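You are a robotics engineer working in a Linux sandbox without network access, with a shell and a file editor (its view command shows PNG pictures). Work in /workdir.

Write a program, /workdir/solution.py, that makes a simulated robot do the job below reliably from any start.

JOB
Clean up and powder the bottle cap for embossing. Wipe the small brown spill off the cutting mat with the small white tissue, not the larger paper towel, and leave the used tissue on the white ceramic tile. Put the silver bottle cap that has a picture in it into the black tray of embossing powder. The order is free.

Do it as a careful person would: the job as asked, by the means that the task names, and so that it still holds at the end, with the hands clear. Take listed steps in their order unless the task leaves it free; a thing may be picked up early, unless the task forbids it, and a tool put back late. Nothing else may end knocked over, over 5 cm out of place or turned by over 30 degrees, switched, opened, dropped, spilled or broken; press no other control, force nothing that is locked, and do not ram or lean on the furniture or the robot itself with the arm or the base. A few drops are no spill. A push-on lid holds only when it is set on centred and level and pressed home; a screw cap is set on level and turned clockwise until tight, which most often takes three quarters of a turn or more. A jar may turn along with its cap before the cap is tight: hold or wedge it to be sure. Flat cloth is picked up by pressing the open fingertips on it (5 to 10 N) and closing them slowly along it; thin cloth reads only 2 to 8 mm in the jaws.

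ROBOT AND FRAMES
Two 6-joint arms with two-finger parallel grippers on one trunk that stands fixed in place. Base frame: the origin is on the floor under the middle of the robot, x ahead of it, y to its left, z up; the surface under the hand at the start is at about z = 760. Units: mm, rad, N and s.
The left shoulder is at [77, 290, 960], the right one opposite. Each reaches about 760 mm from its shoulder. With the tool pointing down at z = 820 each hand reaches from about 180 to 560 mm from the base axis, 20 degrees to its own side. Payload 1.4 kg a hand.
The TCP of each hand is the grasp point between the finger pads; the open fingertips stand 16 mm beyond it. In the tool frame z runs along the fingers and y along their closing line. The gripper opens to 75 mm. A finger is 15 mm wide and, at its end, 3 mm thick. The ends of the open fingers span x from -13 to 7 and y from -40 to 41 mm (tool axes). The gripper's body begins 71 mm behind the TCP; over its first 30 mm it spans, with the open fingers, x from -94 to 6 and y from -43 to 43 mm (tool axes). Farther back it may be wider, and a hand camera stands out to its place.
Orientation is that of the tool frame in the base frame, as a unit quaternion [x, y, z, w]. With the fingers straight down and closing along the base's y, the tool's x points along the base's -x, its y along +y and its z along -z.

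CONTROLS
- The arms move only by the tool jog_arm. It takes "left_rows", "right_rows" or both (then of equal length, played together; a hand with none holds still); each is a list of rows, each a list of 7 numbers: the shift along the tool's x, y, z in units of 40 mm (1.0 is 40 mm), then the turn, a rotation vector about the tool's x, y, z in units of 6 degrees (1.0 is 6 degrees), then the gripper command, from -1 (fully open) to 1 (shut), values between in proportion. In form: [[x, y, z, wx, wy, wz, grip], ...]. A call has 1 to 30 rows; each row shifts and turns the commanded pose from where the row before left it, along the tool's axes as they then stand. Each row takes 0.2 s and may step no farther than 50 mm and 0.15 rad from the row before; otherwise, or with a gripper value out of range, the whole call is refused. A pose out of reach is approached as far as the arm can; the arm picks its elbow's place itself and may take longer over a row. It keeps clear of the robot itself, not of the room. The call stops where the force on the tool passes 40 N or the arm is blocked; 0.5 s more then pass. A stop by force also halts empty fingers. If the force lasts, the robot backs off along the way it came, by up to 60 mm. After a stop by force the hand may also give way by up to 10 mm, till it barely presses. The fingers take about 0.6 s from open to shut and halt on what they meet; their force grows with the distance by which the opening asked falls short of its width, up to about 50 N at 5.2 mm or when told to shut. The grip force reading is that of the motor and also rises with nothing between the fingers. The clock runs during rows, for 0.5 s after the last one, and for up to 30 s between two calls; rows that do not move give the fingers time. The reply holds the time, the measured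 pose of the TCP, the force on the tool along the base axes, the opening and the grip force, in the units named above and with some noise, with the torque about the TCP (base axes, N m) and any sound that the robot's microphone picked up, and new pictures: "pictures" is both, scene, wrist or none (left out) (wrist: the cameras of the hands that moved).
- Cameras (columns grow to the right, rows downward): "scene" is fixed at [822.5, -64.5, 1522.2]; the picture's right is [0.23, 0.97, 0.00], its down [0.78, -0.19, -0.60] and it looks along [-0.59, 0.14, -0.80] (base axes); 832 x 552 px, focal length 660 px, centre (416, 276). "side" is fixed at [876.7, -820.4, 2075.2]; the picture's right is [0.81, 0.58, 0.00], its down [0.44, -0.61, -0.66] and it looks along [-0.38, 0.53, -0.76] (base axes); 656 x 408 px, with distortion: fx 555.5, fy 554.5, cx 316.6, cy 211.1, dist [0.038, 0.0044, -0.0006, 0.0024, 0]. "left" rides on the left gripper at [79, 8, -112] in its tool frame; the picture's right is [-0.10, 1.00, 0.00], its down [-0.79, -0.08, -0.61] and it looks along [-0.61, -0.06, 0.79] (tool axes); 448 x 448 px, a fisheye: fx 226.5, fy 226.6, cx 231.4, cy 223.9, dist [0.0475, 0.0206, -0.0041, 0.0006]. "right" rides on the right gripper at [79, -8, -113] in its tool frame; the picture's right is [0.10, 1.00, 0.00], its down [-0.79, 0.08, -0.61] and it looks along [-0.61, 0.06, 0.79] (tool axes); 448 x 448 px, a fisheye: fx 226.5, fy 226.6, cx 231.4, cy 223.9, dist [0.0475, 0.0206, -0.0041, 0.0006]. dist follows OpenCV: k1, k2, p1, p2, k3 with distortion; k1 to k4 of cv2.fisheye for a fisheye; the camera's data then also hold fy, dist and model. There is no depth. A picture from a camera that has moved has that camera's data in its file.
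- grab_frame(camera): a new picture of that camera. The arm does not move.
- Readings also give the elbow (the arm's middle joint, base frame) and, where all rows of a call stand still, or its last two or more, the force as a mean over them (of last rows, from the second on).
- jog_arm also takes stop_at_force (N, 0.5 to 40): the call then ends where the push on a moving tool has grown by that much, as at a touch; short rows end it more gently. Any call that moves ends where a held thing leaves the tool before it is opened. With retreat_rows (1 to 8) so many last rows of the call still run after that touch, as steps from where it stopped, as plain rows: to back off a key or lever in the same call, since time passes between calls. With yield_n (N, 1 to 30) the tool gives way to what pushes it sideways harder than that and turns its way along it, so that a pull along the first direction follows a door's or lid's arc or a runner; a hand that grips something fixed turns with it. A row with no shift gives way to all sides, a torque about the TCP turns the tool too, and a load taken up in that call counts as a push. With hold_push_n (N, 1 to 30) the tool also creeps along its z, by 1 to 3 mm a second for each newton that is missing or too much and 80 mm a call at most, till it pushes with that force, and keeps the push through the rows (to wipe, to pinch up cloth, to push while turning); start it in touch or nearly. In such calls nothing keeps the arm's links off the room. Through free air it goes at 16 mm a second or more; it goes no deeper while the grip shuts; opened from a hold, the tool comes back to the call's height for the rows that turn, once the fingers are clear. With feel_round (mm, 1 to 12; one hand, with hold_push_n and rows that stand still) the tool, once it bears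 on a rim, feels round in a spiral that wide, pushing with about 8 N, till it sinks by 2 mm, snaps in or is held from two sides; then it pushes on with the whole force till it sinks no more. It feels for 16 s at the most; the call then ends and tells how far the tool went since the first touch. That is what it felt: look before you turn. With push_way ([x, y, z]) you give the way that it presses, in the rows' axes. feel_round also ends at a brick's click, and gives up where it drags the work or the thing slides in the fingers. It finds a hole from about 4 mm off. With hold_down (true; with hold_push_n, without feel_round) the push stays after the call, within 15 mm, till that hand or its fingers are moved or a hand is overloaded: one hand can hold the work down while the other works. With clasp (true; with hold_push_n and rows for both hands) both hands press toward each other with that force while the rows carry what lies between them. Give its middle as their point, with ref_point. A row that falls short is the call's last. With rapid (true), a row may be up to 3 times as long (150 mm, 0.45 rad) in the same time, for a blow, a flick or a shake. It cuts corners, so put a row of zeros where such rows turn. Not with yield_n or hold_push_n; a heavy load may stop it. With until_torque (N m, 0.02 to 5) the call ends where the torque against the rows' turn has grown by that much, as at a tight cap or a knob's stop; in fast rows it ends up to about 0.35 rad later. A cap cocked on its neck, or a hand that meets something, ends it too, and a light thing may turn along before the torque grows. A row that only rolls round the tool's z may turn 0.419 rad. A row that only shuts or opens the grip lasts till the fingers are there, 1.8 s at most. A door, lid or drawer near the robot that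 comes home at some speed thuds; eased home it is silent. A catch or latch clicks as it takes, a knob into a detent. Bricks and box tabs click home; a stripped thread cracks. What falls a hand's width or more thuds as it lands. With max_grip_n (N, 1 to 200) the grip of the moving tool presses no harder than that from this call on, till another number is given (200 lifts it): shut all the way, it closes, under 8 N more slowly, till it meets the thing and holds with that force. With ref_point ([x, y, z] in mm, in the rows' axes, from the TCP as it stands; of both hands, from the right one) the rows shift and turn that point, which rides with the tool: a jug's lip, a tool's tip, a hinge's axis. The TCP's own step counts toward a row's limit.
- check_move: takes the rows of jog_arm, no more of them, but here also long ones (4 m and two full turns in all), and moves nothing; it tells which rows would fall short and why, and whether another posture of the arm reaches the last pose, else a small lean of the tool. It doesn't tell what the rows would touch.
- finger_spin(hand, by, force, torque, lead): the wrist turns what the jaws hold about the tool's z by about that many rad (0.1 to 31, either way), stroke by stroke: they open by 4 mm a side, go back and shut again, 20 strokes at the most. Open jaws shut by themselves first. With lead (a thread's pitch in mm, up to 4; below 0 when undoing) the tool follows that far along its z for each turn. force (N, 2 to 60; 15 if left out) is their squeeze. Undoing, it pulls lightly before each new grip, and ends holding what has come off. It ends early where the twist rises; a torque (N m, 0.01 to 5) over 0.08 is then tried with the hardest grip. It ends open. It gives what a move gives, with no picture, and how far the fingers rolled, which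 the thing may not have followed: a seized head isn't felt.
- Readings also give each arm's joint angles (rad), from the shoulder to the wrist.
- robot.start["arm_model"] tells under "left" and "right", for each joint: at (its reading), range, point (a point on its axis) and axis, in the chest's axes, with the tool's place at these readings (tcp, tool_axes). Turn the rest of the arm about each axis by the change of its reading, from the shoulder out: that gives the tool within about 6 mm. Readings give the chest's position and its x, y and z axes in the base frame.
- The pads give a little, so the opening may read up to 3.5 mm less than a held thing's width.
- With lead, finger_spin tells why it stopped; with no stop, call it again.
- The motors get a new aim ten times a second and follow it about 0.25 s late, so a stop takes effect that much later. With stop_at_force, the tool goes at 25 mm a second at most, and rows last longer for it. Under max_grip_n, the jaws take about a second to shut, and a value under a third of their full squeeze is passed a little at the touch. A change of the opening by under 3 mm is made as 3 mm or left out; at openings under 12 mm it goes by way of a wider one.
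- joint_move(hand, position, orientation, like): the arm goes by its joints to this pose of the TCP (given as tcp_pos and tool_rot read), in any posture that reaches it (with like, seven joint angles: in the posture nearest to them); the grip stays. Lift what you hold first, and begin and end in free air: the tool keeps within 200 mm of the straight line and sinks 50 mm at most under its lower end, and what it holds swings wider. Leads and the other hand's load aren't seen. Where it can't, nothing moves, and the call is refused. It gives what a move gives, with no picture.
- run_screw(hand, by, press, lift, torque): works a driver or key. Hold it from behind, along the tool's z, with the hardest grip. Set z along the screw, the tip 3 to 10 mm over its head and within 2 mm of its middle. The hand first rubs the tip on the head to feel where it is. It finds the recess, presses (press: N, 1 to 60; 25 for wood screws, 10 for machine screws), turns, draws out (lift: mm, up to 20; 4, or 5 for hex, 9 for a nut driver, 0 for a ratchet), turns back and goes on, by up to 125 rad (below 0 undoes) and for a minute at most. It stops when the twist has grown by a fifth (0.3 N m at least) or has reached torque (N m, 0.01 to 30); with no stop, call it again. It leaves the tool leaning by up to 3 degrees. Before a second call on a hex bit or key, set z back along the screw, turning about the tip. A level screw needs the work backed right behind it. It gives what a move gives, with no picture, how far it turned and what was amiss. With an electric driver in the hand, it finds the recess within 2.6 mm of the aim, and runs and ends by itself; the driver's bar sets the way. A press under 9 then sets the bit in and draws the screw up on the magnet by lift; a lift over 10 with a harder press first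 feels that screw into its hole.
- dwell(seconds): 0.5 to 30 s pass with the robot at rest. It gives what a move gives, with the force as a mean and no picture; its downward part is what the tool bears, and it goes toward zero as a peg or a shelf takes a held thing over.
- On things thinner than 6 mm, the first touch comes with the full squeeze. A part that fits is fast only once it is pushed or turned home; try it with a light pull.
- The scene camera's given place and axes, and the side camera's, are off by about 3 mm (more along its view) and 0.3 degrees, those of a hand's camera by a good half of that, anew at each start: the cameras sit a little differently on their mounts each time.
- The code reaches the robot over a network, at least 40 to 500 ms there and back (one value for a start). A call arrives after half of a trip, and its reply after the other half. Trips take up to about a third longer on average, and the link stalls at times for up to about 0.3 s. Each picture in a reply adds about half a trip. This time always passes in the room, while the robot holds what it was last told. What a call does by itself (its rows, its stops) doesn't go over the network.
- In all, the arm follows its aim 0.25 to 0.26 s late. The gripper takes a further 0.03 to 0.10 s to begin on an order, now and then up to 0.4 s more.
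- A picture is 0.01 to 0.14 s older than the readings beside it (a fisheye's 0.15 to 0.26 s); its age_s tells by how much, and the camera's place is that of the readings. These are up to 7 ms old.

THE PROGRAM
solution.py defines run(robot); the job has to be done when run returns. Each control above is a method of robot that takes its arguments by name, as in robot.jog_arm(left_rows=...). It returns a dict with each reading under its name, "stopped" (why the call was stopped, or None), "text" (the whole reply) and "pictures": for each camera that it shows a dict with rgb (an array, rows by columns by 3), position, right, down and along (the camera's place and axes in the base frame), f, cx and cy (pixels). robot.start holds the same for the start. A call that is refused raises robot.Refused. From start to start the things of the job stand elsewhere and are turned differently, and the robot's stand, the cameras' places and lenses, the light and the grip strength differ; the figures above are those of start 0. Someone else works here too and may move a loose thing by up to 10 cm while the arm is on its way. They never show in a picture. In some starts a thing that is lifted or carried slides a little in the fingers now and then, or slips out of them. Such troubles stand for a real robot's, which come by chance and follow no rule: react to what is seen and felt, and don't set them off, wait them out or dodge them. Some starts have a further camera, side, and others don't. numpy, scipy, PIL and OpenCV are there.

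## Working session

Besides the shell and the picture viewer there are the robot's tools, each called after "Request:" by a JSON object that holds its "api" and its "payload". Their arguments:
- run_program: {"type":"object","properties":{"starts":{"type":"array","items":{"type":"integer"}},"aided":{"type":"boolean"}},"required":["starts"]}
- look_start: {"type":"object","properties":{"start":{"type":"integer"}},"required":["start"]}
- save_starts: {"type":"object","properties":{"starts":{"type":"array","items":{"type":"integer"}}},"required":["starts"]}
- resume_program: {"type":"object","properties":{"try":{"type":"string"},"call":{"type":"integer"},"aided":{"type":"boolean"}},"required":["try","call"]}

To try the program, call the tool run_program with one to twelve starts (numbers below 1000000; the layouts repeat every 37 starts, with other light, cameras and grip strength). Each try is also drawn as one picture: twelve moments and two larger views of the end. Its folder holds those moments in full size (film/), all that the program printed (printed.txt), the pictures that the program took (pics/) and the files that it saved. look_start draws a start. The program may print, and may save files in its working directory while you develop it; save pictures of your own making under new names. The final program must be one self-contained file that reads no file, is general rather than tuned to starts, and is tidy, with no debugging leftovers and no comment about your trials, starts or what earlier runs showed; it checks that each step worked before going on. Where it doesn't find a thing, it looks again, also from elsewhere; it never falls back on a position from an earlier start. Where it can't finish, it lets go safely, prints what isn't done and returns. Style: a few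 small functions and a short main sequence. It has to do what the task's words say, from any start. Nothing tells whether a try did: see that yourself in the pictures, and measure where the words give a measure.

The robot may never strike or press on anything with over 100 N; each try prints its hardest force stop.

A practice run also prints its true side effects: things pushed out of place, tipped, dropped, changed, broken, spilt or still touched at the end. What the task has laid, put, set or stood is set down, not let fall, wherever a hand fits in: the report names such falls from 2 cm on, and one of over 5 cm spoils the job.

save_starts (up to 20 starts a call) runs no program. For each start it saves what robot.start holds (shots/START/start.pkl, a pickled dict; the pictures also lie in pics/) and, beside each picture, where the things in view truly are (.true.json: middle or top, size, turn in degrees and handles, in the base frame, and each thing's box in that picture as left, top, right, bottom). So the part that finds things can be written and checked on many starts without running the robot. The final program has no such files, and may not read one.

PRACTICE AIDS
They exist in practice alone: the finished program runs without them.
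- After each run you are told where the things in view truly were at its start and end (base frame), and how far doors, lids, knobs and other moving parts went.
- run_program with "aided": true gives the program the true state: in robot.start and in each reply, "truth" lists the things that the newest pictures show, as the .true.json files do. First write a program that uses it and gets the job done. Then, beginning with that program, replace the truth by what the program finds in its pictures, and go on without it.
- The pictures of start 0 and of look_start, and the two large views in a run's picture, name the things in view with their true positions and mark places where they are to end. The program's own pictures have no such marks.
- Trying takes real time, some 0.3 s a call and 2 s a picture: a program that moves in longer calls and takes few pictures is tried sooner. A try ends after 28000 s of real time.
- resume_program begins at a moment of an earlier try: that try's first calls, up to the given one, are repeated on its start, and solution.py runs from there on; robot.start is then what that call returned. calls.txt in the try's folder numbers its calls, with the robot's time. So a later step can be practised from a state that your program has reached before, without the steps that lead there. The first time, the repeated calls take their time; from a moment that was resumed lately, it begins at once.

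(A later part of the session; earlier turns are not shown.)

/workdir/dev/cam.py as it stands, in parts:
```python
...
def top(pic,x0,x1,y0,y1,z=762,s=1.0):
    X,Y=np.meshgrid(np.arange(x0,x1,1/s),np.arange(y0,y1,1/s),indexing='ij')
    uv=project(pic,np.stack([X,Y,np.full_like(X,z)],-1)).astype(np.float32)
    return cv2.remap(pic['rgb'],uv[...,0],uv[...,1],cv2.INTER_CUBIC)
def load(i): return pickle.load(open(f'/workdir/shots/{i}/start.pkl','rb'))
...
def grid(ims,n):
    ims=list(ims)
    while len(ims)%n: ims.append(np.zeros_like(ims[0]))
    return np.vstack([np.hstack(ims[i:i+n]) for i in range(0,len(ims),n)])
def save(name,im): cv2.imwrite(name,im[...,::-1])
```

View /workdir/dev/h.png

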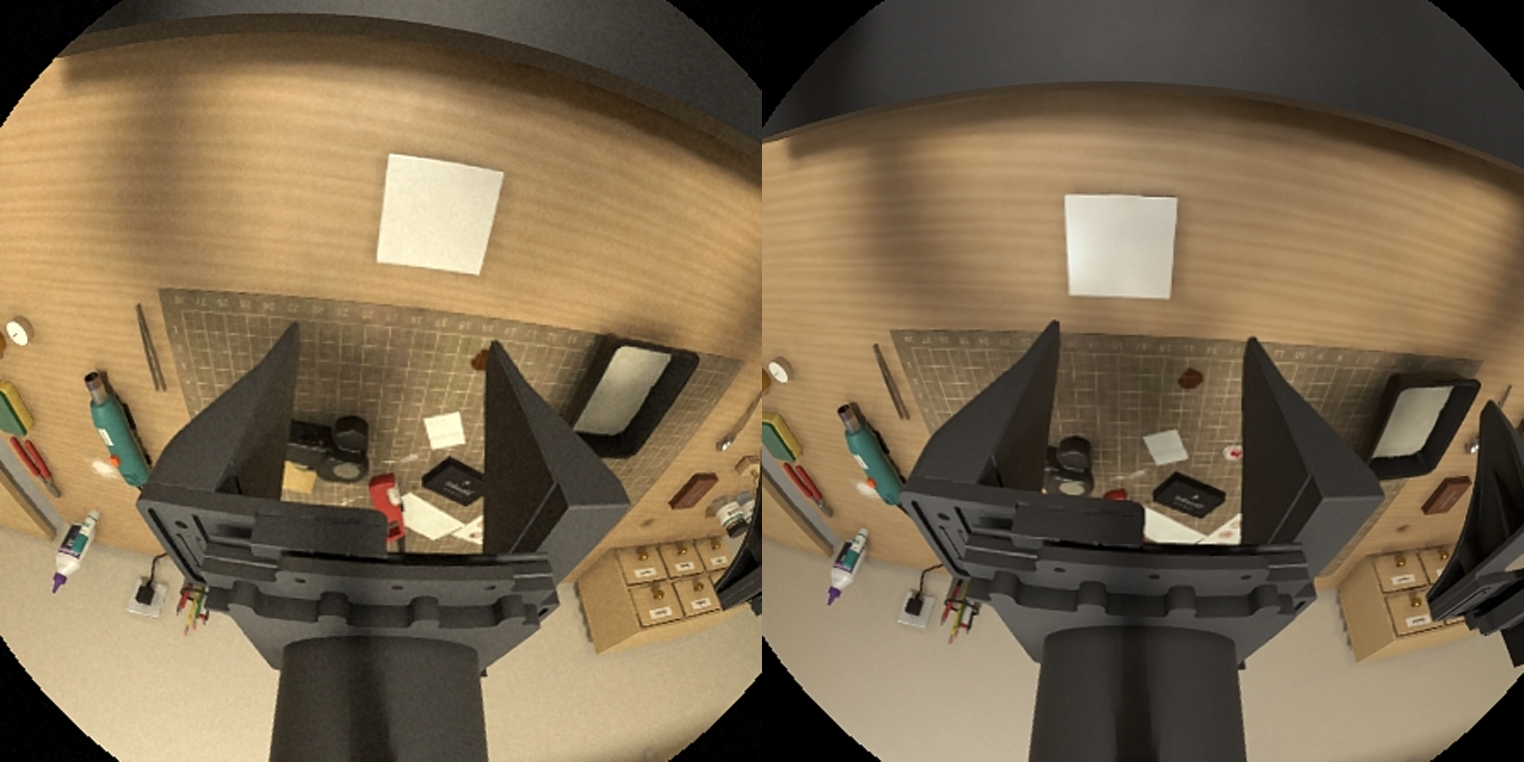

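```bash
cd /workdir/dev; cat > xlib.py <<'E'
import pickle, time
import numpy as np, cv2
from scipy.spatial.transform import Rotation as Rot
np.set_printoptions(precision=1,suppress=True,linewidth=200)
LOG=[]
def pose(yaw,lean,roll=0):
    return Rot.from_euler('ZXY',[yaw,roll,180-lean],degrees=True).as_matrix()
def angles(R):
    a=Rot.from_matrix(R@np.diag([-1,1,-1.])).as_euler('ZXY',degrees=True); return np.array([a[0],-a[2],a[1]])
class Hand:
    def __init__(s,robot,name):
        s.robot,s.name=robot,name; s.r=robot.start; s.p,s.R=s.read(); s.g=-1.
    def read(s):
        return np.array(s.r[s.name+'_tcp_pos'],float),Rot.from_quat(s.r[s.name+'_tool_rot']).as_matrix()
    def call(s,rows,tag='',**kw):
        s.r=s.robot.jog_arm(**{s.name+'_rows':rows},**kw)
        LOG.append((tag,s.name,s.p.copy(),s.R.copy(),s.r))
        p,R=s.read(); n=s.name
        print(f"{len(LOG):3d} {tag:10s} t={s.r['time']:.1f} cmd",s.p,angles(s.R),'err',p-s.p,angles(R)-angles(s.R),'F',np.array(s.r[n+'_wrist_force']),'gap',s.r[n+'_finger_gap'],s.r[n+'_gripper_force'],s.r['stopped'] or '')
        return s.r
    def go(s,p=None,R=None,gap=None,step=25,turn=5,tag='',hold=0,n=None,**kw):
        p=s.p if p is None else np.array(p,float); R=s.R if R is None else R
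        g0=s.g
        if gap is not None: s.g=1-2*gap/75
        w=Rot.from_matrix(s.R.T@R).as_rotvec(); d=p-s.p
        n=n or max(1,int(np.ceil(max(np.linalg.norm(d)/step,np.degrees(np.linalg.norm(w))/turn))))
        rows=[]
        for i in range(n):
            Ri=s.R@Rot.from_rotvec(w*i/n).as_matrix()
            rows.append([*(Ri.T@d/n/40),*(np.degrees(w)/n/6),g0+(s.g-g0)*(i+1)/n])
        rows+=[[0]*6+[s.g]]*hold
        s.p,s.R=p,R
        return s.call([[float(x) for x in r] for r in rows],tag,**kw)
def dump(): pickle.dump(LOG,open('log.pkl','wb'))
E
cat > e1.py <<'E'
def run(robot):
    print([k for k in dir(robot) if not k.startswith('_')])
    print(robot.start.get('truth'))
    h=Hand(robot,'right')
    for i in range(3): h.go(tag='zero')
    h.go([450,-100,920],pose(22,20),tag='high',pictures='both')
    print(h.r['text'])
    for i in range(3): h.go(tag='zero')
    h.go([565,-39,860],pose(22,30),tag='over',pictures='both')
    for i in range(2): h.go(tag='zero')
    for d in ([0,5,0],[0,5,0],[0,-5,0],[0,-5,0],[5,0,0],[5,0,0],[-5,0,0],[-5,0,0],[0,0,5],[0,0,5],[0,0,-5],[0,0,-5]):
        h.go(h.p+d,tag=str(d),pictures='wrist')
    h.go([565,-39,815],gap=36,tag='low',pictures='both')
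    h.go([450,-20,815],gap=0,tag='spill',pictures='both')
    h.go([300,-100,830],gap=75,tag='tile',pictures='both')
    h.go([300,-140,990],pose(0,0),tag='home',pictures='both')
    l=Hand(robot,'left')
    l.go([450,100,920],pose(-27,20),tag='high',pictures='both')
    l.go([523,26,860],pose(-30,30),tag='over',pictures='both')
    l.go([523,26,815],gap=50,tag='low',pictures='both')
    l.go([523,26,900],gap=33,tag='up',pictures='both')
    l.go([466,165,880],pose(-20,30),tag='tray',pictures='both')
    dump()
E
cat xlib.py e1.py > ../solution.py
```

```text
(no output)
```

Request:
{"api": "run_program", "payload": {"starts": [0], "aided": true}}

```text
start 0: the program ran to its end; ended at 34 s after 31 calls; force stops 0; side effects: none; picture: runs/003_start0/film.png
truly, at the start (base frame, mm): small tissue middle [565.0, -39.0, 763.0], its own corners [[529.0, -29.0, 762.0], [546.0, -71.0, 762.0], [601.0, -49.0, 762.0], [585.0, -7.0, 762.0]], 100% lying open; ceramic tile top [300.0, -100.0, 767.0], turned -93.0 degrees; picture bottle cap middle [523.0, 26.0, 764.0], turned -7.0 degrees; powder tray middle [466.0, 165.0, 783.0], turned -1.0 degrees; ceramic tile middle [300.0, -100.0, 763.0], turned -90.0 degrees; punch lever middle [588.0, -222.0, 797.0], turned to -0.0 degrees (shut 0.0, open 14.0); circle punch middle [583.0, -193.0, 787.0], turned 78.0 degrees; tweezers middle [478.0, -408.0, 764.0], turned 0.0 degrees; tweezers leaf middle [480.0, -414.0, 764.0], turned to -0.0 degrees (shut 0.0, open 5.0); blank bottle cap middle [637.0, -222.0, 776.0], turned -90.0 degrees; ink pad lid middle [662.0, 2.0, 775.0], turned 59.0 degrees; embossing ink pad middle [662.0, 2.0, 768.0], turned 59.0 degrees; wooden block middle [670.0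, -236.0, 768.0], turned -12.0 degrees
truly, at the end (base frame, mm): small tissue middle [565.0, -39.0, 763.0], its own corners [[529.0, -29.0, 762.0], [546.0, -71.0, 762.0], [601.0, -49.0, 762.0], [585.0, -7.0, 762.0]], 100% lying open; ceramic tile top [300.0, -100.0, 767.0], turned -93.0 degrees; picture bottle cap middle [523.0, 26.0, 764.0], turned -7.0 degrees; powder tray middle [466.0, 165.0, 783.0], turned -1.0 degrees; ceramic tile middle [300.0, -100.0, 763.0], turned -90.0 degrees; ink pad lid middle [662.0, 2.0, 775.0], turned 59.0 degrees; embossing ink pad middle [662.0, 2.0, 768.0], turned 59.0 degrees; cutting mat middle [701.0, 0.0, 761.0], turned -90.0 degrees; picture sheet middle [755.0, 163.0, 762.0], its own corners [[678.0, 293.0, 762.0], [603.0, 157.0, 762.0], [831.0, 32.0, 762.0], [906.0, 168.0, 762.0]], 100% lying open; teaspoon middle [502.0, 470.0, 768.0], turned 0.0 degrees; punch lever middle [588.0, -222.0, 797.0], turned to -0.0 degrees (shut 0.0, open 14.0); circle punch middle [583.0, -193.0, 787.0], turned 78.0 degrees; paper towel middle [779.0, -30.0, 762.0], its own corners [[796.0, 50.0, 762.0], [704.0, -64.0, 762.0], [762.0, -110.0, 762.0], [853.0, 4.0, 762.0]], 100% lying open; tweezers middle [478.0, -408.0, 764.0], turned 0.0 degrees; tweezers leaf middle [480.0, -414.0, 764.0], turned to -0.0 degrees (shut 0.0, open 5.0); utility lighter middle [802.0, -78.0, 772.0], turned -90.0 degrees
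truly, parts that move: punch lever turns from 0 (shut) to 14 (open) degrees: -0 at the start, -0 to -0 on the way, -0 at the end; tweezers leaf turns from 0 (shut) to 5 (open) degrees: -0 at the start, -0 to -0 on the way, -0 at the end; lighter trigger slides from 0 (shut) to 8 (open) mm: -0 at the start, -0 to -0 on the way, -0 at the end; lighter safety switch slides from 0 (shut) to 5 (open) mm: 0 at the start, 0 to 0 on the way, 0 at the end
 5. ] [0.1 0.6 0.2] F [-9.3 -6.4 -1.1] gap 75.0 0.0 
 13 [0, -5, 0] t=12.2 cmd [565. -34. 860.] [22. 30.  0.] err [-1.   1.2  1. ] [-0.   0.1  0.1] F [4.7 1.7 0.8] gap 75.0 0.0 
 14 [0, -5, 0] t=13.0 cmd [565. -39. 860.] [22. 30.  0.] err [-3.1  1.6 -5.7] [-0.2 -0.7  0. ] F [5.7 3.6 1.3] gap 75.0 0.0 
 15 [5, 0, 0]  t=13.8 cmd [570. -39. 860.] [22. 30.  0.] err [-2.5  0.4  1.4] [-0.3  0.1  0. ] F [-12.7  -6.2  -1.3] gap 75.0 0.0 
 16 [5, 0, 0]  t=14.6 cmd [575. -39. 860.] [22. 30.  0.] err [-0.7  1.2  4.8] [-0.5  0.7 -0. ] F [-14.6  -6.9  -1.7] gap 75.0 0.1 
 17 [-5, 0, 0] t=15.4 cmd [570. -39. 860.] [22. 30.  0.] err [-0.6  0.2 -5.2] [-0.4 -0.4 -0.2] F [5.1 1.9 0. ] gap 75.0 0.0 
 18 [-5, 0, 0] t=16.2 cmd [565. -39. 860.] [22. 30.  0.] err [-1.4 -2.1 -8.2] [-0.3 -1.  -0.3] F [12.1  6.9  0.4] gap 75.0 0.0 
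 19 [0, 0, 5]  t=16.9 cmd [565. -39. 865.] [22. 30.  0.] err [ -2.5  -2.5 -12. ] [-0.3 -1.2 -0.2] F [ 4.1  2.1 -2.6] gap 75.0 0.0 
 20 [0, 0, 5]  t=17.7 cmd [565. -39. 870.] [22. 30.  0.] err [ -2.   -2.2 -13.4] [-0.2 -1.2 -0.3] F [-0.3  0.  -2.2] gap 75.0 0.0 
 21 [0, 0, -5] t=18.5 cmd [565. -39. 865.] [22. 30.  0.] err [-0.8 -1.3 -7.3] [-0.2 -0.7 -0.2] F [7.3 4.9 1.2] gap 75.0 0.1 
 22 [0, 0, -5] t=19.3 cmd [565. -39. 860.] [22. 30.  0.] err [-1.2 -0.9 -5.9] [-0.1 -0.7 -0.2] F [7.  3.5 0.4] gap 75.0 0.1 
 23 low        t=20.4 cmd [565. -39. 815.] [22. 30.  0.] err [ 2.9  0.6 10.2] [-0.2  1.   0.1] F [-4.4 -2.1  2.1] gap 35.7 0.2 
 24 spill      t=22.0 cmd [450. -20. 815.] [22. 30.  0.] err [-1.6 -3.3 -5.4] [ 0.5 -0.8 -0.1] F [ 6.1  3.3 -0.9] gap 0.0 37.0 
 25 tile       t=24.0 cmd [ 300. -100.  830.] [22. 30.  0.] err [ 2.6  0.7 -0.9] [ 0.1 -0.4  0.2] F [ 3.3  2.5 -1.7] gap 74.8 0.0 
 26 home       t=26.2 cmd [ 300. -140.  990.] [-0.  0.  0.] err [-0.6 -0.9 -0.6] [ 0.5  0.5 -0.3] F [-5.  -2.1 -2.8] gap 74.8 0.0 
 27 high       t=28.3 cmd [450. 100. 920.] [-27.  20.   0.] err [-3.3  1.1  2.3] [ 0.2 -0.4  0.3] F [-2.8  1.8 -0.8] gap 75.0 0.1 
 28 over       t=29.9 cmd [523.  26. 860.] [-30.  30.   0.] err [-0.4  4.9  3.8] [ 0.5 -0.2  0.1] F [-1.9  1.4 -0.3] gap 75.0 0.1 
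 29 low        t=30.9 cmd [523.  26. 815.] [-30.  30.   0.] err [4.2 0.9 7.9] [ 0.3  0.7 -0. ] F [ 0.6 -0.9  3.2] gap 49.8 0.0 
 30 up         t=32.3 cmd [523.  26. 900.] [-30.  30.   0.] err [ 0.3  2.  -9.3] [ 0.2 -0.8  0.2] F [ 6.5 -2.2 -1. ] gap 32.8 0.0 
 31 tray       t=34.3 cmd [466. 165. 880.] [-20.  30.   0.] err [-1.  -1.5 -2.9] [ 0.2 -0.7  0.3] F [ 6.2 -2.7  0.3] gap 32.8 0.0
```

```bash
cd /workdir; ls runs/003_start0 runs/003_start0/pics | head -40; cut -c1-260 runs/003_start0/printed.txt | head -42; head -5 runs/003_start0/calls.txt
```

```text
runs/003_start0:
calls.txt
film
film.png
log.pkl
pics
printed.txt
solution.py

runs/003_start0/pics:
000_left.json
000_left.png
000_right.json
000_right.png
000_scene.json
000_scene.png
000_side.json
000_side.png
004_right.json
004_right.png
004_scene.json
004_scene.png
008_right.json
008_right.png
008_scene.json
008_scene.png
011_right.json
011_right.png
012_right.json
012_right.png
013_right.json
013_right.png
014_right.json
014_right.png
015_right.json
015_right.png
017_right.json
017_right.png
018_right.json
018_right.png
['Refused', 'start']
[{'name': 'small tissue', 'centre': [565.0, -39.0, 763.0], 'corners': [[601.0, -49.0, 762.0], [585.0, -7.0, 762.0], [529.0, -29.0, 762.0], [546.0, -71.0, 762.0]], 'top_z': 765.0, 'own_corners': [[529.0, -29.0, 762.0], [546.0, -71.0, 762.0], [601.0, -49.0, 762.
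  1 zero       t=0.8 cmd [ 300.7 -141.4  995.4] [ 0.2 -0.1  0.5] err [0.1 0.1 0. ] [0. 0. 0.] F [-0.1 -0.2 -0.1] gap 75.0 0.1 
  2 zero       t=1.6 cmd [ 300.7 -141.4  995.4] [ 0.2 -0.1  0.5] err [0.1 0.1 0. ] [0. 0. 0.] F [-0.9  0.7  0.3] gap 75.0 0.0 
  3 zero       t=2.3 cmd [ 300.7 -141.4  995.4] [ 0.2 -0.1  0.5] err [0.1 0.1 0. ] [0. 0. 0.] F [-0.3  0.5  0. ] gap 75.0 0.0 
  4 high       t=4.3 cmd [ 450. -100.  920.] [22. 20.  0.] err [-3.8  0.5  0.5] [-0.1 -0.2  0. ] F [-6.  -1.5 -0.8] gap 75.0 0.0 
time: 4.3
left_tcp_pos: [307.1, 126.3, 995.8]
left_tool_rot: [0.002, 1.0, -0.004, -0.003]
left_wrist_force: [0.0, -0.3, -0.5]
left_moment: [-0.01, 0.01, -0.01]
left_finger_gap: 75.0
left_gripper_force: 0.0
left_joint angles: [0.534, 0.26, 0.0, 1.47, 1.414, 1.562, 0.531]
left_elbow: [136.1, 255.1, 1215.0]
right_tcp_pos: [446.2, -99.5, 920.5]
right_tool_rot: [-0.187, 0.967, 0.033, 0.169]
right_wrist_force: [-6.0, -1.5, -0.8]
right_moment: [-0.01, 0.08, -0.06]
right_finger_gap: 75.0
right_gripper_force: 0.0
right_joint angles: [0.482, 0.494, 0.0, 1.44, 0.866, 1.604, 0.094]
right_elbow: [189.0, -233.2, 1192.0]
right joints allow a turn about the tool's z of: [1.92, -2.094]
chest position: [-0.1, 0.1, 960.0]
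chest axes: [[1.0, 0.0, 0.0], [0.0, 1.0, 0.0], [0.0, 0.0, 1.0]]
  5 zero       t=5.1 cmd [ 450. -100.  920.] [22. 20.  0.] err [-3.8  0.4  0.6] [-0.1 -0.2  0. ] F [-5.4 -1.4 -0.5] gap 75.0 0.0 
  6 zero       t=5.8 cmd [ 450. -100.  920.] [22. 20.  0.] err [-3.7  0.4  0.6] [-0.1 -0.2  0. ] F [-5.4 -1.7 -1.1] gap 75.0 0.0 
  7 zero       t=6.6 cmd [ 450. -100.  920.] [22. 20.  0.] err [-3.7  0.4  0.6] [-0.1 -0.2  0. ] F [-4.9 -2.7 -1.3] gap 75.0 0.0 
  8 over       t=8.3 cmd [565. -39. 860.] [22. 30.  0.] err [-2.   0.2  4.3] [-0.2  0.2  0.2] F [-11.3  -6.3  -1.6] gap 75.0 0.1 
  9 zero       t=9.2 cmd [565. -39. 860.] [22. 30.  0.] err [-1.9  0.2  4.5] [-0.2  0.2  0.3] F [-6.6 -3.3 -0.4] gap 75.0 0.0 
 10 zero       t=9.9 cmd [565. -39. 860.] [22. 30.  0.] err [-1.9  0.2  4.5] [-0.2  0.2  0.3] F [-5.4 -3.4 -0.7] gap 75.0 0.1 
 11 [0, 5, 0]  t=10.7 cmd [565. -34. 860.] [22. 30.  0.] err [ 0.  -1.7  5. ] [-0.1  0.5  0.1] F [-7.8 -4.6 -0.6] gap 75.0 0.0 
 12 [0, 5, 0]  t=11.4 cmd [565. -29. 860.] [22. 30.  0.] err [ 0.1 -0.7  5. ] [0.1 0.6 0.2] F [-9.3 -6.4 -1.1] gap 75.0 0.0 
 13 [0, -5, 0] t=12.2 cmd [565. -34. 860.] [22. 30.  0.] err [-1.   1.2  1. ] [-0.   0.1  0.1] F [4.7 1.7 0.8] gap 75.0 0.0 
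 14 [0, -5, 0] t=13.0 cmd [565. -39. 860.] [22. 30.  0.] err [-3.1  1.6 -5.7] [-0.2 -0.7  0. ] F [5.7 3.6 1.3] gap 75.0 0.0 
 15 [5, 0, 0]  t=13.8 cmd [570. -39. 860.] [22. 30.  0.] err [-2.5  0.4  1.4] [-0.3  0.1  0. ] F [-12.7  -6.2  -1.3] gap 75.0 0.0 
 16 [5, 0, 0]  t=14.6 cmd [575. -39. 860.] [22. 30.  0.] err [-0.7  1.2  4.8] [-0.5  0.7 -0. ] F [-14.6  -6.9  -1.7] gap 75.0 0.1 
 17 [-5, 0, 0] t=15.4 cmd [570. -39. 860.] [22. 30.  0.] err [-0.6  0.2 -5.2] [-0.4 -0.4 -0.2] F [5.1 1.9 0. ] gap 75.0 0.0 
 18 [-5, 0, 0] t=16.2 cmd [565. -39. 860.] [22. 30.  0.] err [-1.4 -2.1 -8.2] [-0.3 -1.  -0.3] F [12.1  6.9  0.4] gap 75.0 0.0 
 19 [0, 0, 5]  t=16.9 cmd [565. -39. 865.] [22. 30.  0.] err [ -2.5  -2.5 -12. ] [-0.3 -1.2 -0.2] F [ 4.1  2.1 -2.6] gap 75.0 0.0 
 20 [0, 0, 5]  t=17.7 cmd [565. -39. 870.] [22. 30.  0.] err [ -2.   -2.2 -13.4] [-0.2 -1.2 -0.3] F [-0.3  0.  -2.2] gap 75.0 0.0 
1 0.8 s jog_arm
2 1.6 s jog_arm
3 2.3 s jog_arm
4 4.3 s jog_arm
5 5.1 s jog_arm
```

View /workdir/runs/003_start0/film.png

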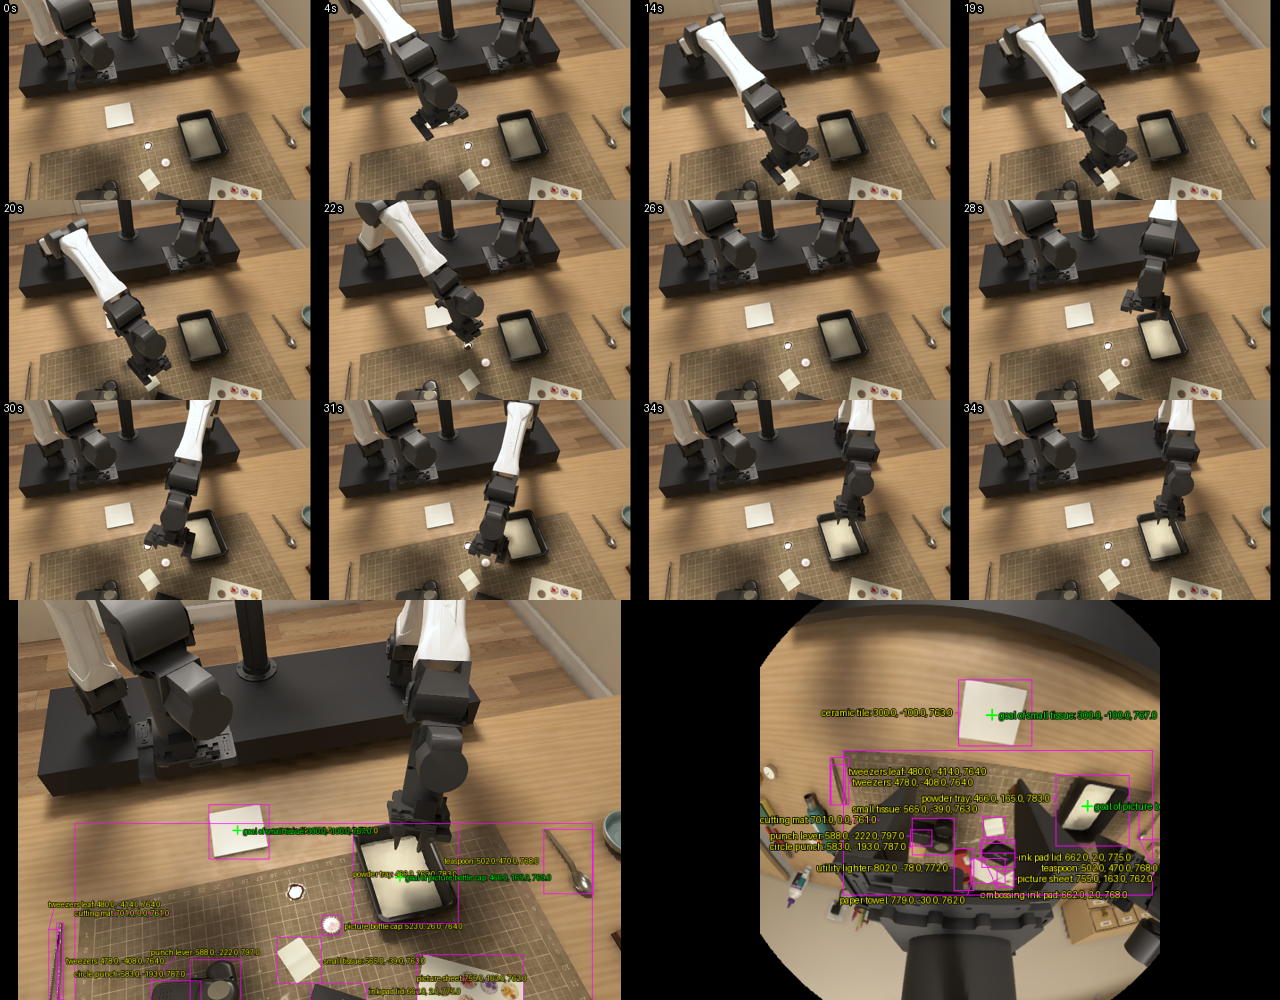

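```bash
cd /workdir/dev; python3 -c "
from cam import *
L=pickle.load(open('../runs/003_start0/log.pkl','rb'))
ims=[];tops=[]
for k in (4,8,23,24,28,29,30,31):
    tag,n,p,R,r=L[k-1]; ims.append(r['pictures'][n]['rgb']); tops.append(top(r['pictures'][n],400,680,-170,110,s=1.6))
save('h.png',np.vstack([grid(ims,4),grid(tops,4)]))
"
```

```text
(no output)
```

View /workdir/dev/h.png

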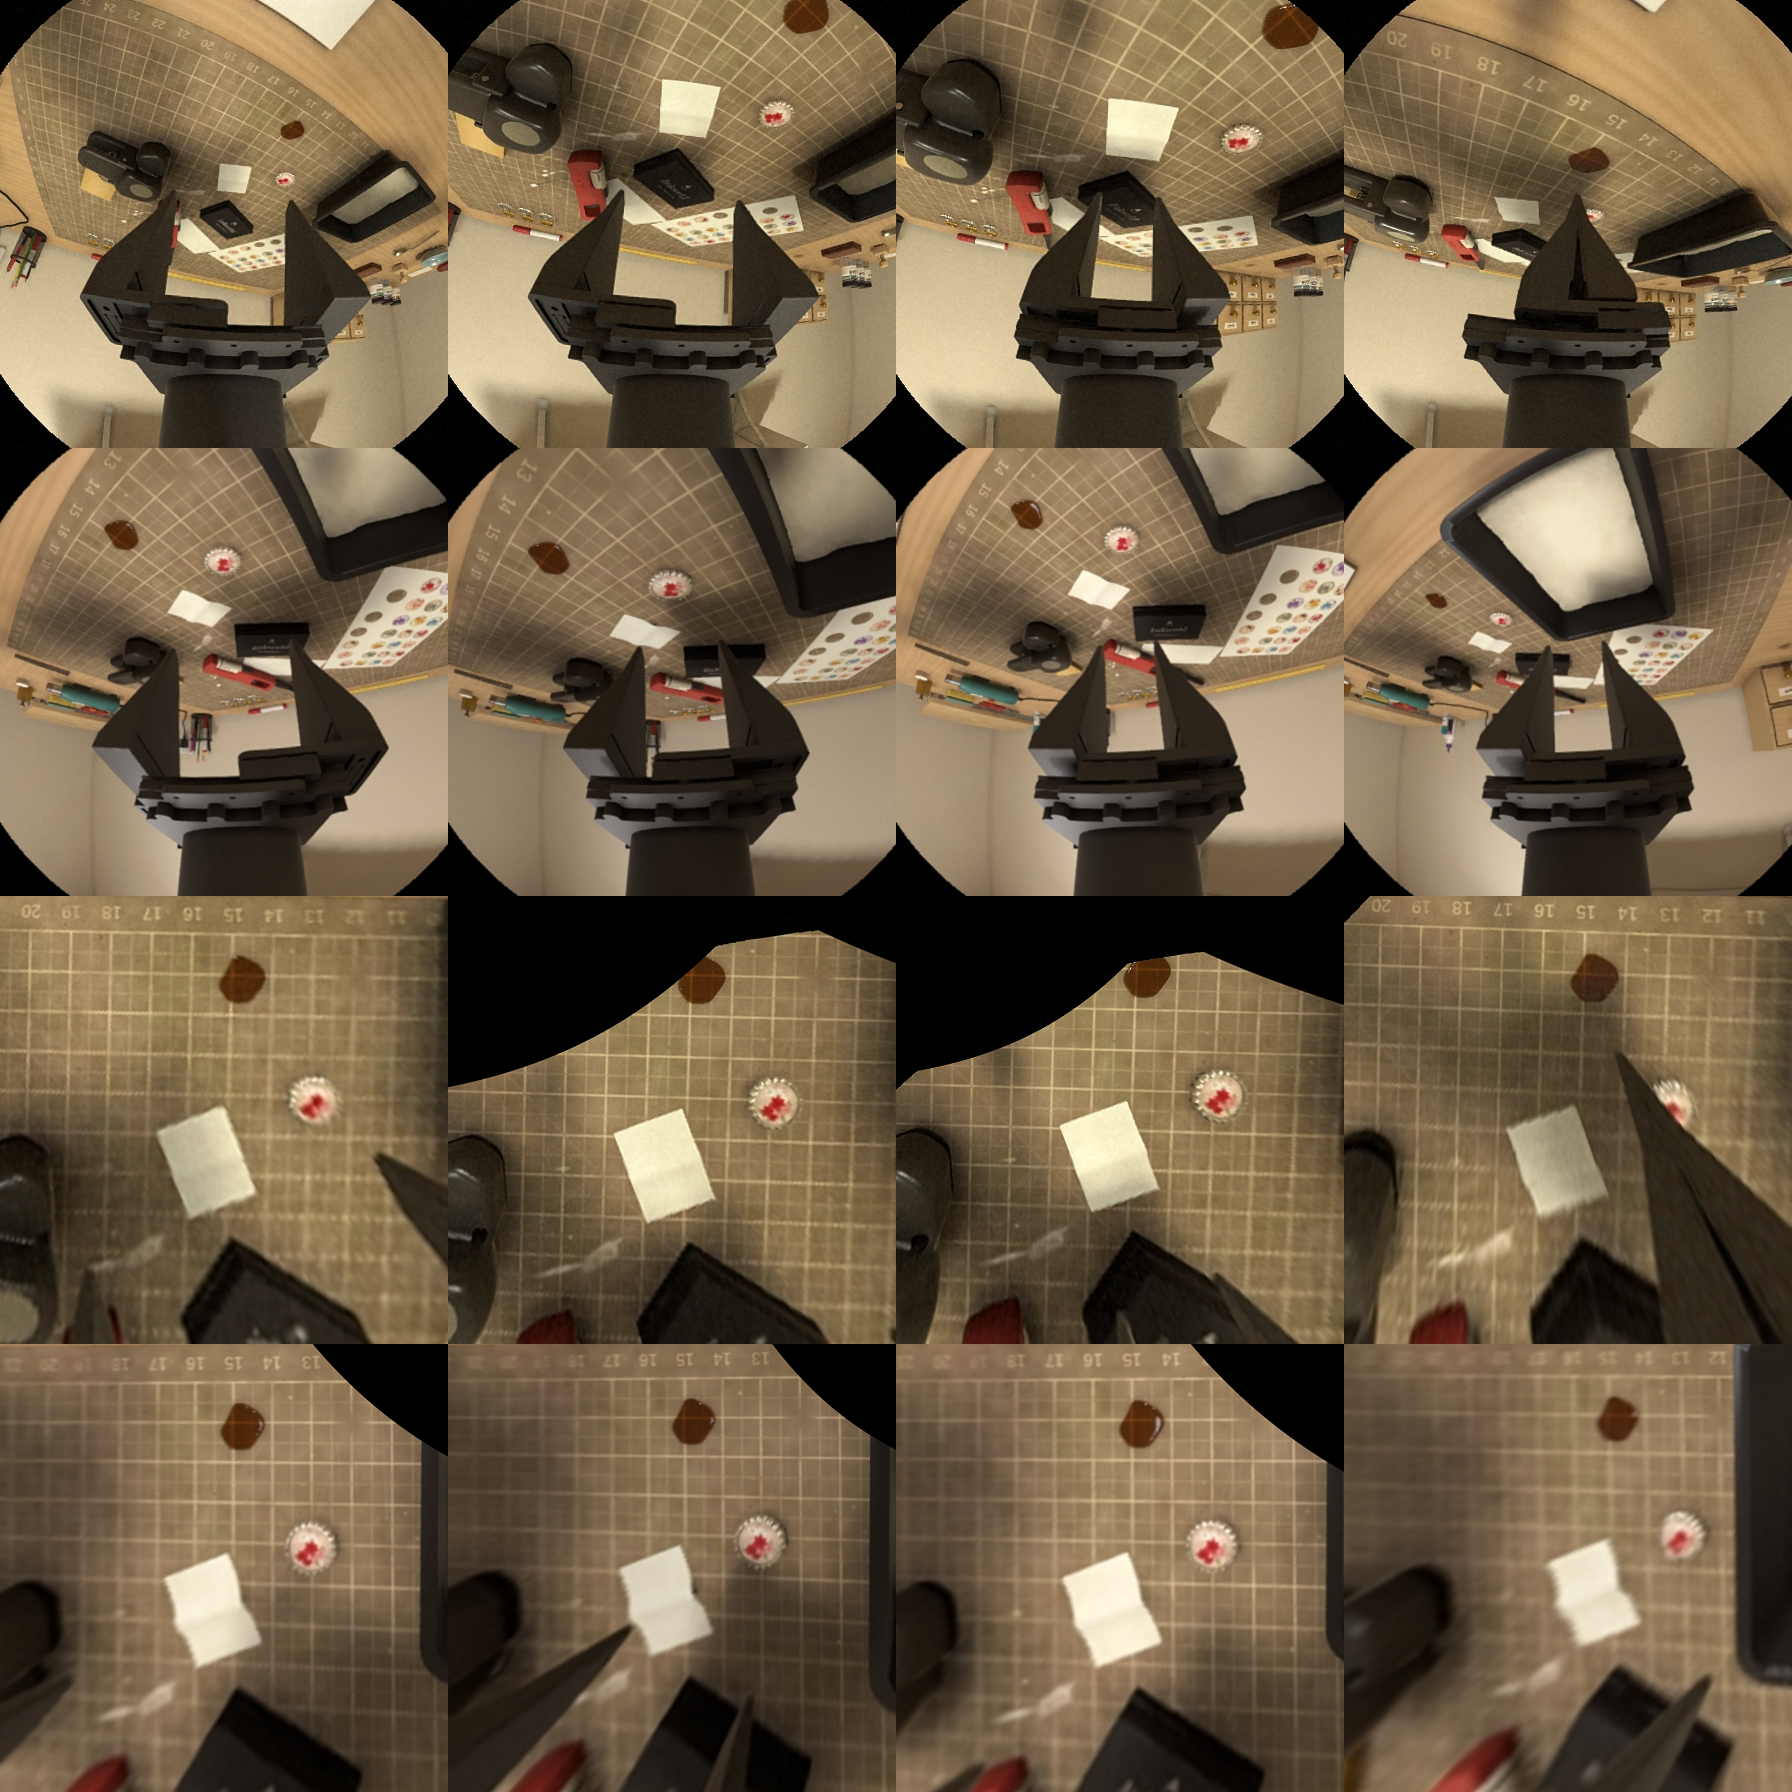

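```bash
cd /workdir/dev; cat > reg0.py <<'E'
from cam import *
from scipy.spatial.transform import Rotation as Rot
from scipy.optimize import least_squares
from scipy.ndimage import map_coordinates
np.set_printoptions(precision=1,suppress=True,linewidth=200)
def lines(rgb,sig=1.0):
    g=np.log(rgb.astype(np.float32).mean(-1)+8)
    d=np.clip(g-cv2.medianBlur((g*44).astype(np.uint8),9)/44.,-.12,.12).astype(np.float32)
    d=cv2.GaussianBlur(d,(0,0),sig)-cv2.GaussianBlur(d,(0,0),6)
    return d
def moved(pic,x,piv):
    R=Rot.from_rotvec(x[3:]/100).as_matrix()
    q=dict(pic); q['position']=piv+R@(pic['position']-piv)+x[:3]
    for k in('right','down','along'): q[k]=R@pic[k]
    return q
def register(pic,ref,tcp,x0=np.zeros(6)):
    c=(pic['position'][:2]*0.6+tcp[:2]*0.4).round()
    box=(c[0]-90,c[0]+90,c[1]-100,c[1]+100)
    x=x0.copy()
    for sig in (2.5,1.2):
        A=lines(top(ref,*box),sig); 
        for it in range(8):
            q=moved(pic,x,tcp); T=top(q,*box); B=lines(T,sig)
            ok=cv2.erode(((T.max(-1)>55)&(top(ref,*box).max(-1)>55)).astype(np.uint8),np.ones((11,11)))>0
            gx,gy=np.gradient((A+B)/2)
            X,Y=np.meshgrid(np.arange(box[0],box[1]),np.arange(box[2],box[3]),indexing='ij')
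            P=np.stack([X[ok],Y[ok],np.full(ok.sum(),762.)],-1); d=P-q['position']
            g=np.stack([gx[ok],gy[ok],-(gx[ok]*d[:,0]+gy[ok]*d[:,1])/d[:,2]],-1)
            J=np.hstack([g,np.cross(P-tcp-x[:3],g)/100])
            e=(B-A)[ok]
            dx=np.linalg.lstsq(J,e,rcond=None)[0]
            x+=dx
    return x,np.corrcoef(A[ok],B[ok])[0,1]
if __name__=='__main__':
    import sys
    L=pickle.load(open(sys.argv[1]+'/log.pkl','rb')); ref=load(int(sys.argv[1].split('start')[1]))['pictures']['scene']
    for k,(tag,n,p,R,r) in enumerate(L):
        if n in r['pictures']:
            tcp=np.array(r[n+'_tcp_pos'])
            x,c=register(r['pictures'][n],ref,tcp)
            print(k+1,tag,n,tcp,x[:3],np.degrees(x[3:]/100),round(c,2))
E
time python3 reg0.py ../runs/003_start0
```

```text
4 high right [446.2 -99.5 920.5] [-6.9 -0.7  3. ] [ 0.4 -0.9  1.2] 0.84
8 over right [563.  -38.8 864.3] [-5.2 -1.  -0.2] [-0.7 -0.6  1.3] 0.88
11 [0, 5, 0] right [565.  -35.7 865. ] [-2.5 -1.5 -0.1] [-0.5 -0.9  1.2] 0.87
12 [0, 5, 0] right [565.1 -29.7 865. ] [-2.6 -1.5 -0.2] [-0.6 -0.9  1.2] 0.84
13 [0, -5, 0] right [564.  -32.8 861. ] [-2.7  1.4  0.6] [-0.6 -0.9  1.4] 0.85
14 [0, -5, 0] right [561.9 -37.4 854.3] [-3.3  1.6 -0.3] [-0.6 -0.9  1.5] 0.86
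15 [5, 0, 0] right [567.5 -38.6 861.4] [-4.4  1.1 -0.6] [-0.6 -0.8  1.4] 0.89
16 [5, 0, 0] right [574.3 -37.8 864.8] [-3.8  1.1  0.2] [-0.6 -0.9  1.4] 0.88
17 [-5, 0, 0] right [569.4 -38.8 854.8] [-2.6  0.3  0.1] [-0.6 -0.9  1.3] 0.88
18 [-5, 0, 0] right [563.6 -41.1 851.8] [-2.9 -0.7 -2.4] [-0.7 -0.7  1.3] 0.86
19 [0, 0, 5] right [562.5 -41.5 853. ] [-2.9 -0.8 -1.5] [-0.7 -0.9  1.2] 0.86
20 [0, 0, 5] right [563.  -41.2 856.6] [-3.1 -1.1 -1.4] [-0.6 -0.8  1.2] 0.87
21 [0, 0, -5] right [564.2 -40.3 857.7] [-2.9 -1.2 -0.9] [-0.7 -0.8  1.2] 0.87
22 [0, 0, -5] right [563.8 -39.9 854.1] [-2.5 -1.2  0.1] [-0.6 -0.9  1.2] 0.87
23 low right [567.9 -38.4 825.2] [-1.7 -0.4  2. ] [-0.5 -1.1  1.2] 0.87
24 spill right [448.4 -23.3 809.6] [-1.9 -2.  -1.5] [-0.9 -0.5  1.1] 0.8
25 tile right [302.6 -99.3 829.1] [ 5.8  0.7 -1.8] [-2.4  5.1  0.6] 0.3
26 home right [ 299.4 -140.9  989.4] [-24.7  11.5  -0.7] [-1.8 -6.   2.9] 0.36
27 high left [446.7 101.1 922.3] [-5.1 14.8 -1.8] [-3.6  0.1  0.5] 0.59
28 over left [522.6  30.9 863.8] [-3.1  7.1  0.3] [-2.4  0.6 -0.5] 0.78
29 low left [527.2  26.9 822.9] [-1.   5.7  2.3] [-2.5  0.4 -0.6] 0.77
30 up left [523.3  28.  890.7] [-1.   4.4 -1.6] [-2.4  0.5 -0.5] 0.78
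31 tray left [465.  163.5 877.1] [8.5 9.9 8.9] [-2.7  5.8  0.3] 0.61
real	0m4.784s
user	0m8.350s
sys	0m0.751s
```

```bash
cd /workdir/dev; cat > e2.py <<'E'
def tr(r,name):
    return [t for t in r['truth'] if t['name']==name and 'centre' in t][0]
def run(robot):
    t=np.array(tr(robot.start,'small tissue')['centre'])
    h=Hand(robot,'right')
    P=np.array([t[0]-50,t[1]-50,0]); yaw=np.degrees(np.arctan2(P[1]+300,P[0]-60))
    h.go(P+[-60,-20,900],pose(yaw,30),tag='high',pictures='wrist')
    h.go(P+[0,0,850],gap=36,tag='over',pictures='wrist')
    for z in (810,790,780,772,764,756,748,740,732):
        h.go(P+[0,0,z],tag=f'z{z}',step=8,hold=3,pictures='wrist')
    for z in (750,770,790,810):
        h.go(P+[0,0,z],tag=f'z{z}',step=8,hold=3,pictures='wrist')
    h.go(P+[0,0,740],tag='stop',step=4,stop_at_force=3,pictures='wrist'); print(h.r['text'])
    h.go(tag='zero',hold=3)
    h.go(tag='push',hold=15,hold_push_n=7,push_way=(h.R.T@[0,0,-1]).tolist(),pictures='wrist'); print(h.r['text'])
    h.go(tag='zero',hold=3)
    for i in range(4): h.go(h.p+[0,0,10],tag='up10',step=8,hold=3,pictures='wrist')
    dump()
E
cat xlib.py e2.py > ../solution.py
```

```text
(no output)
```

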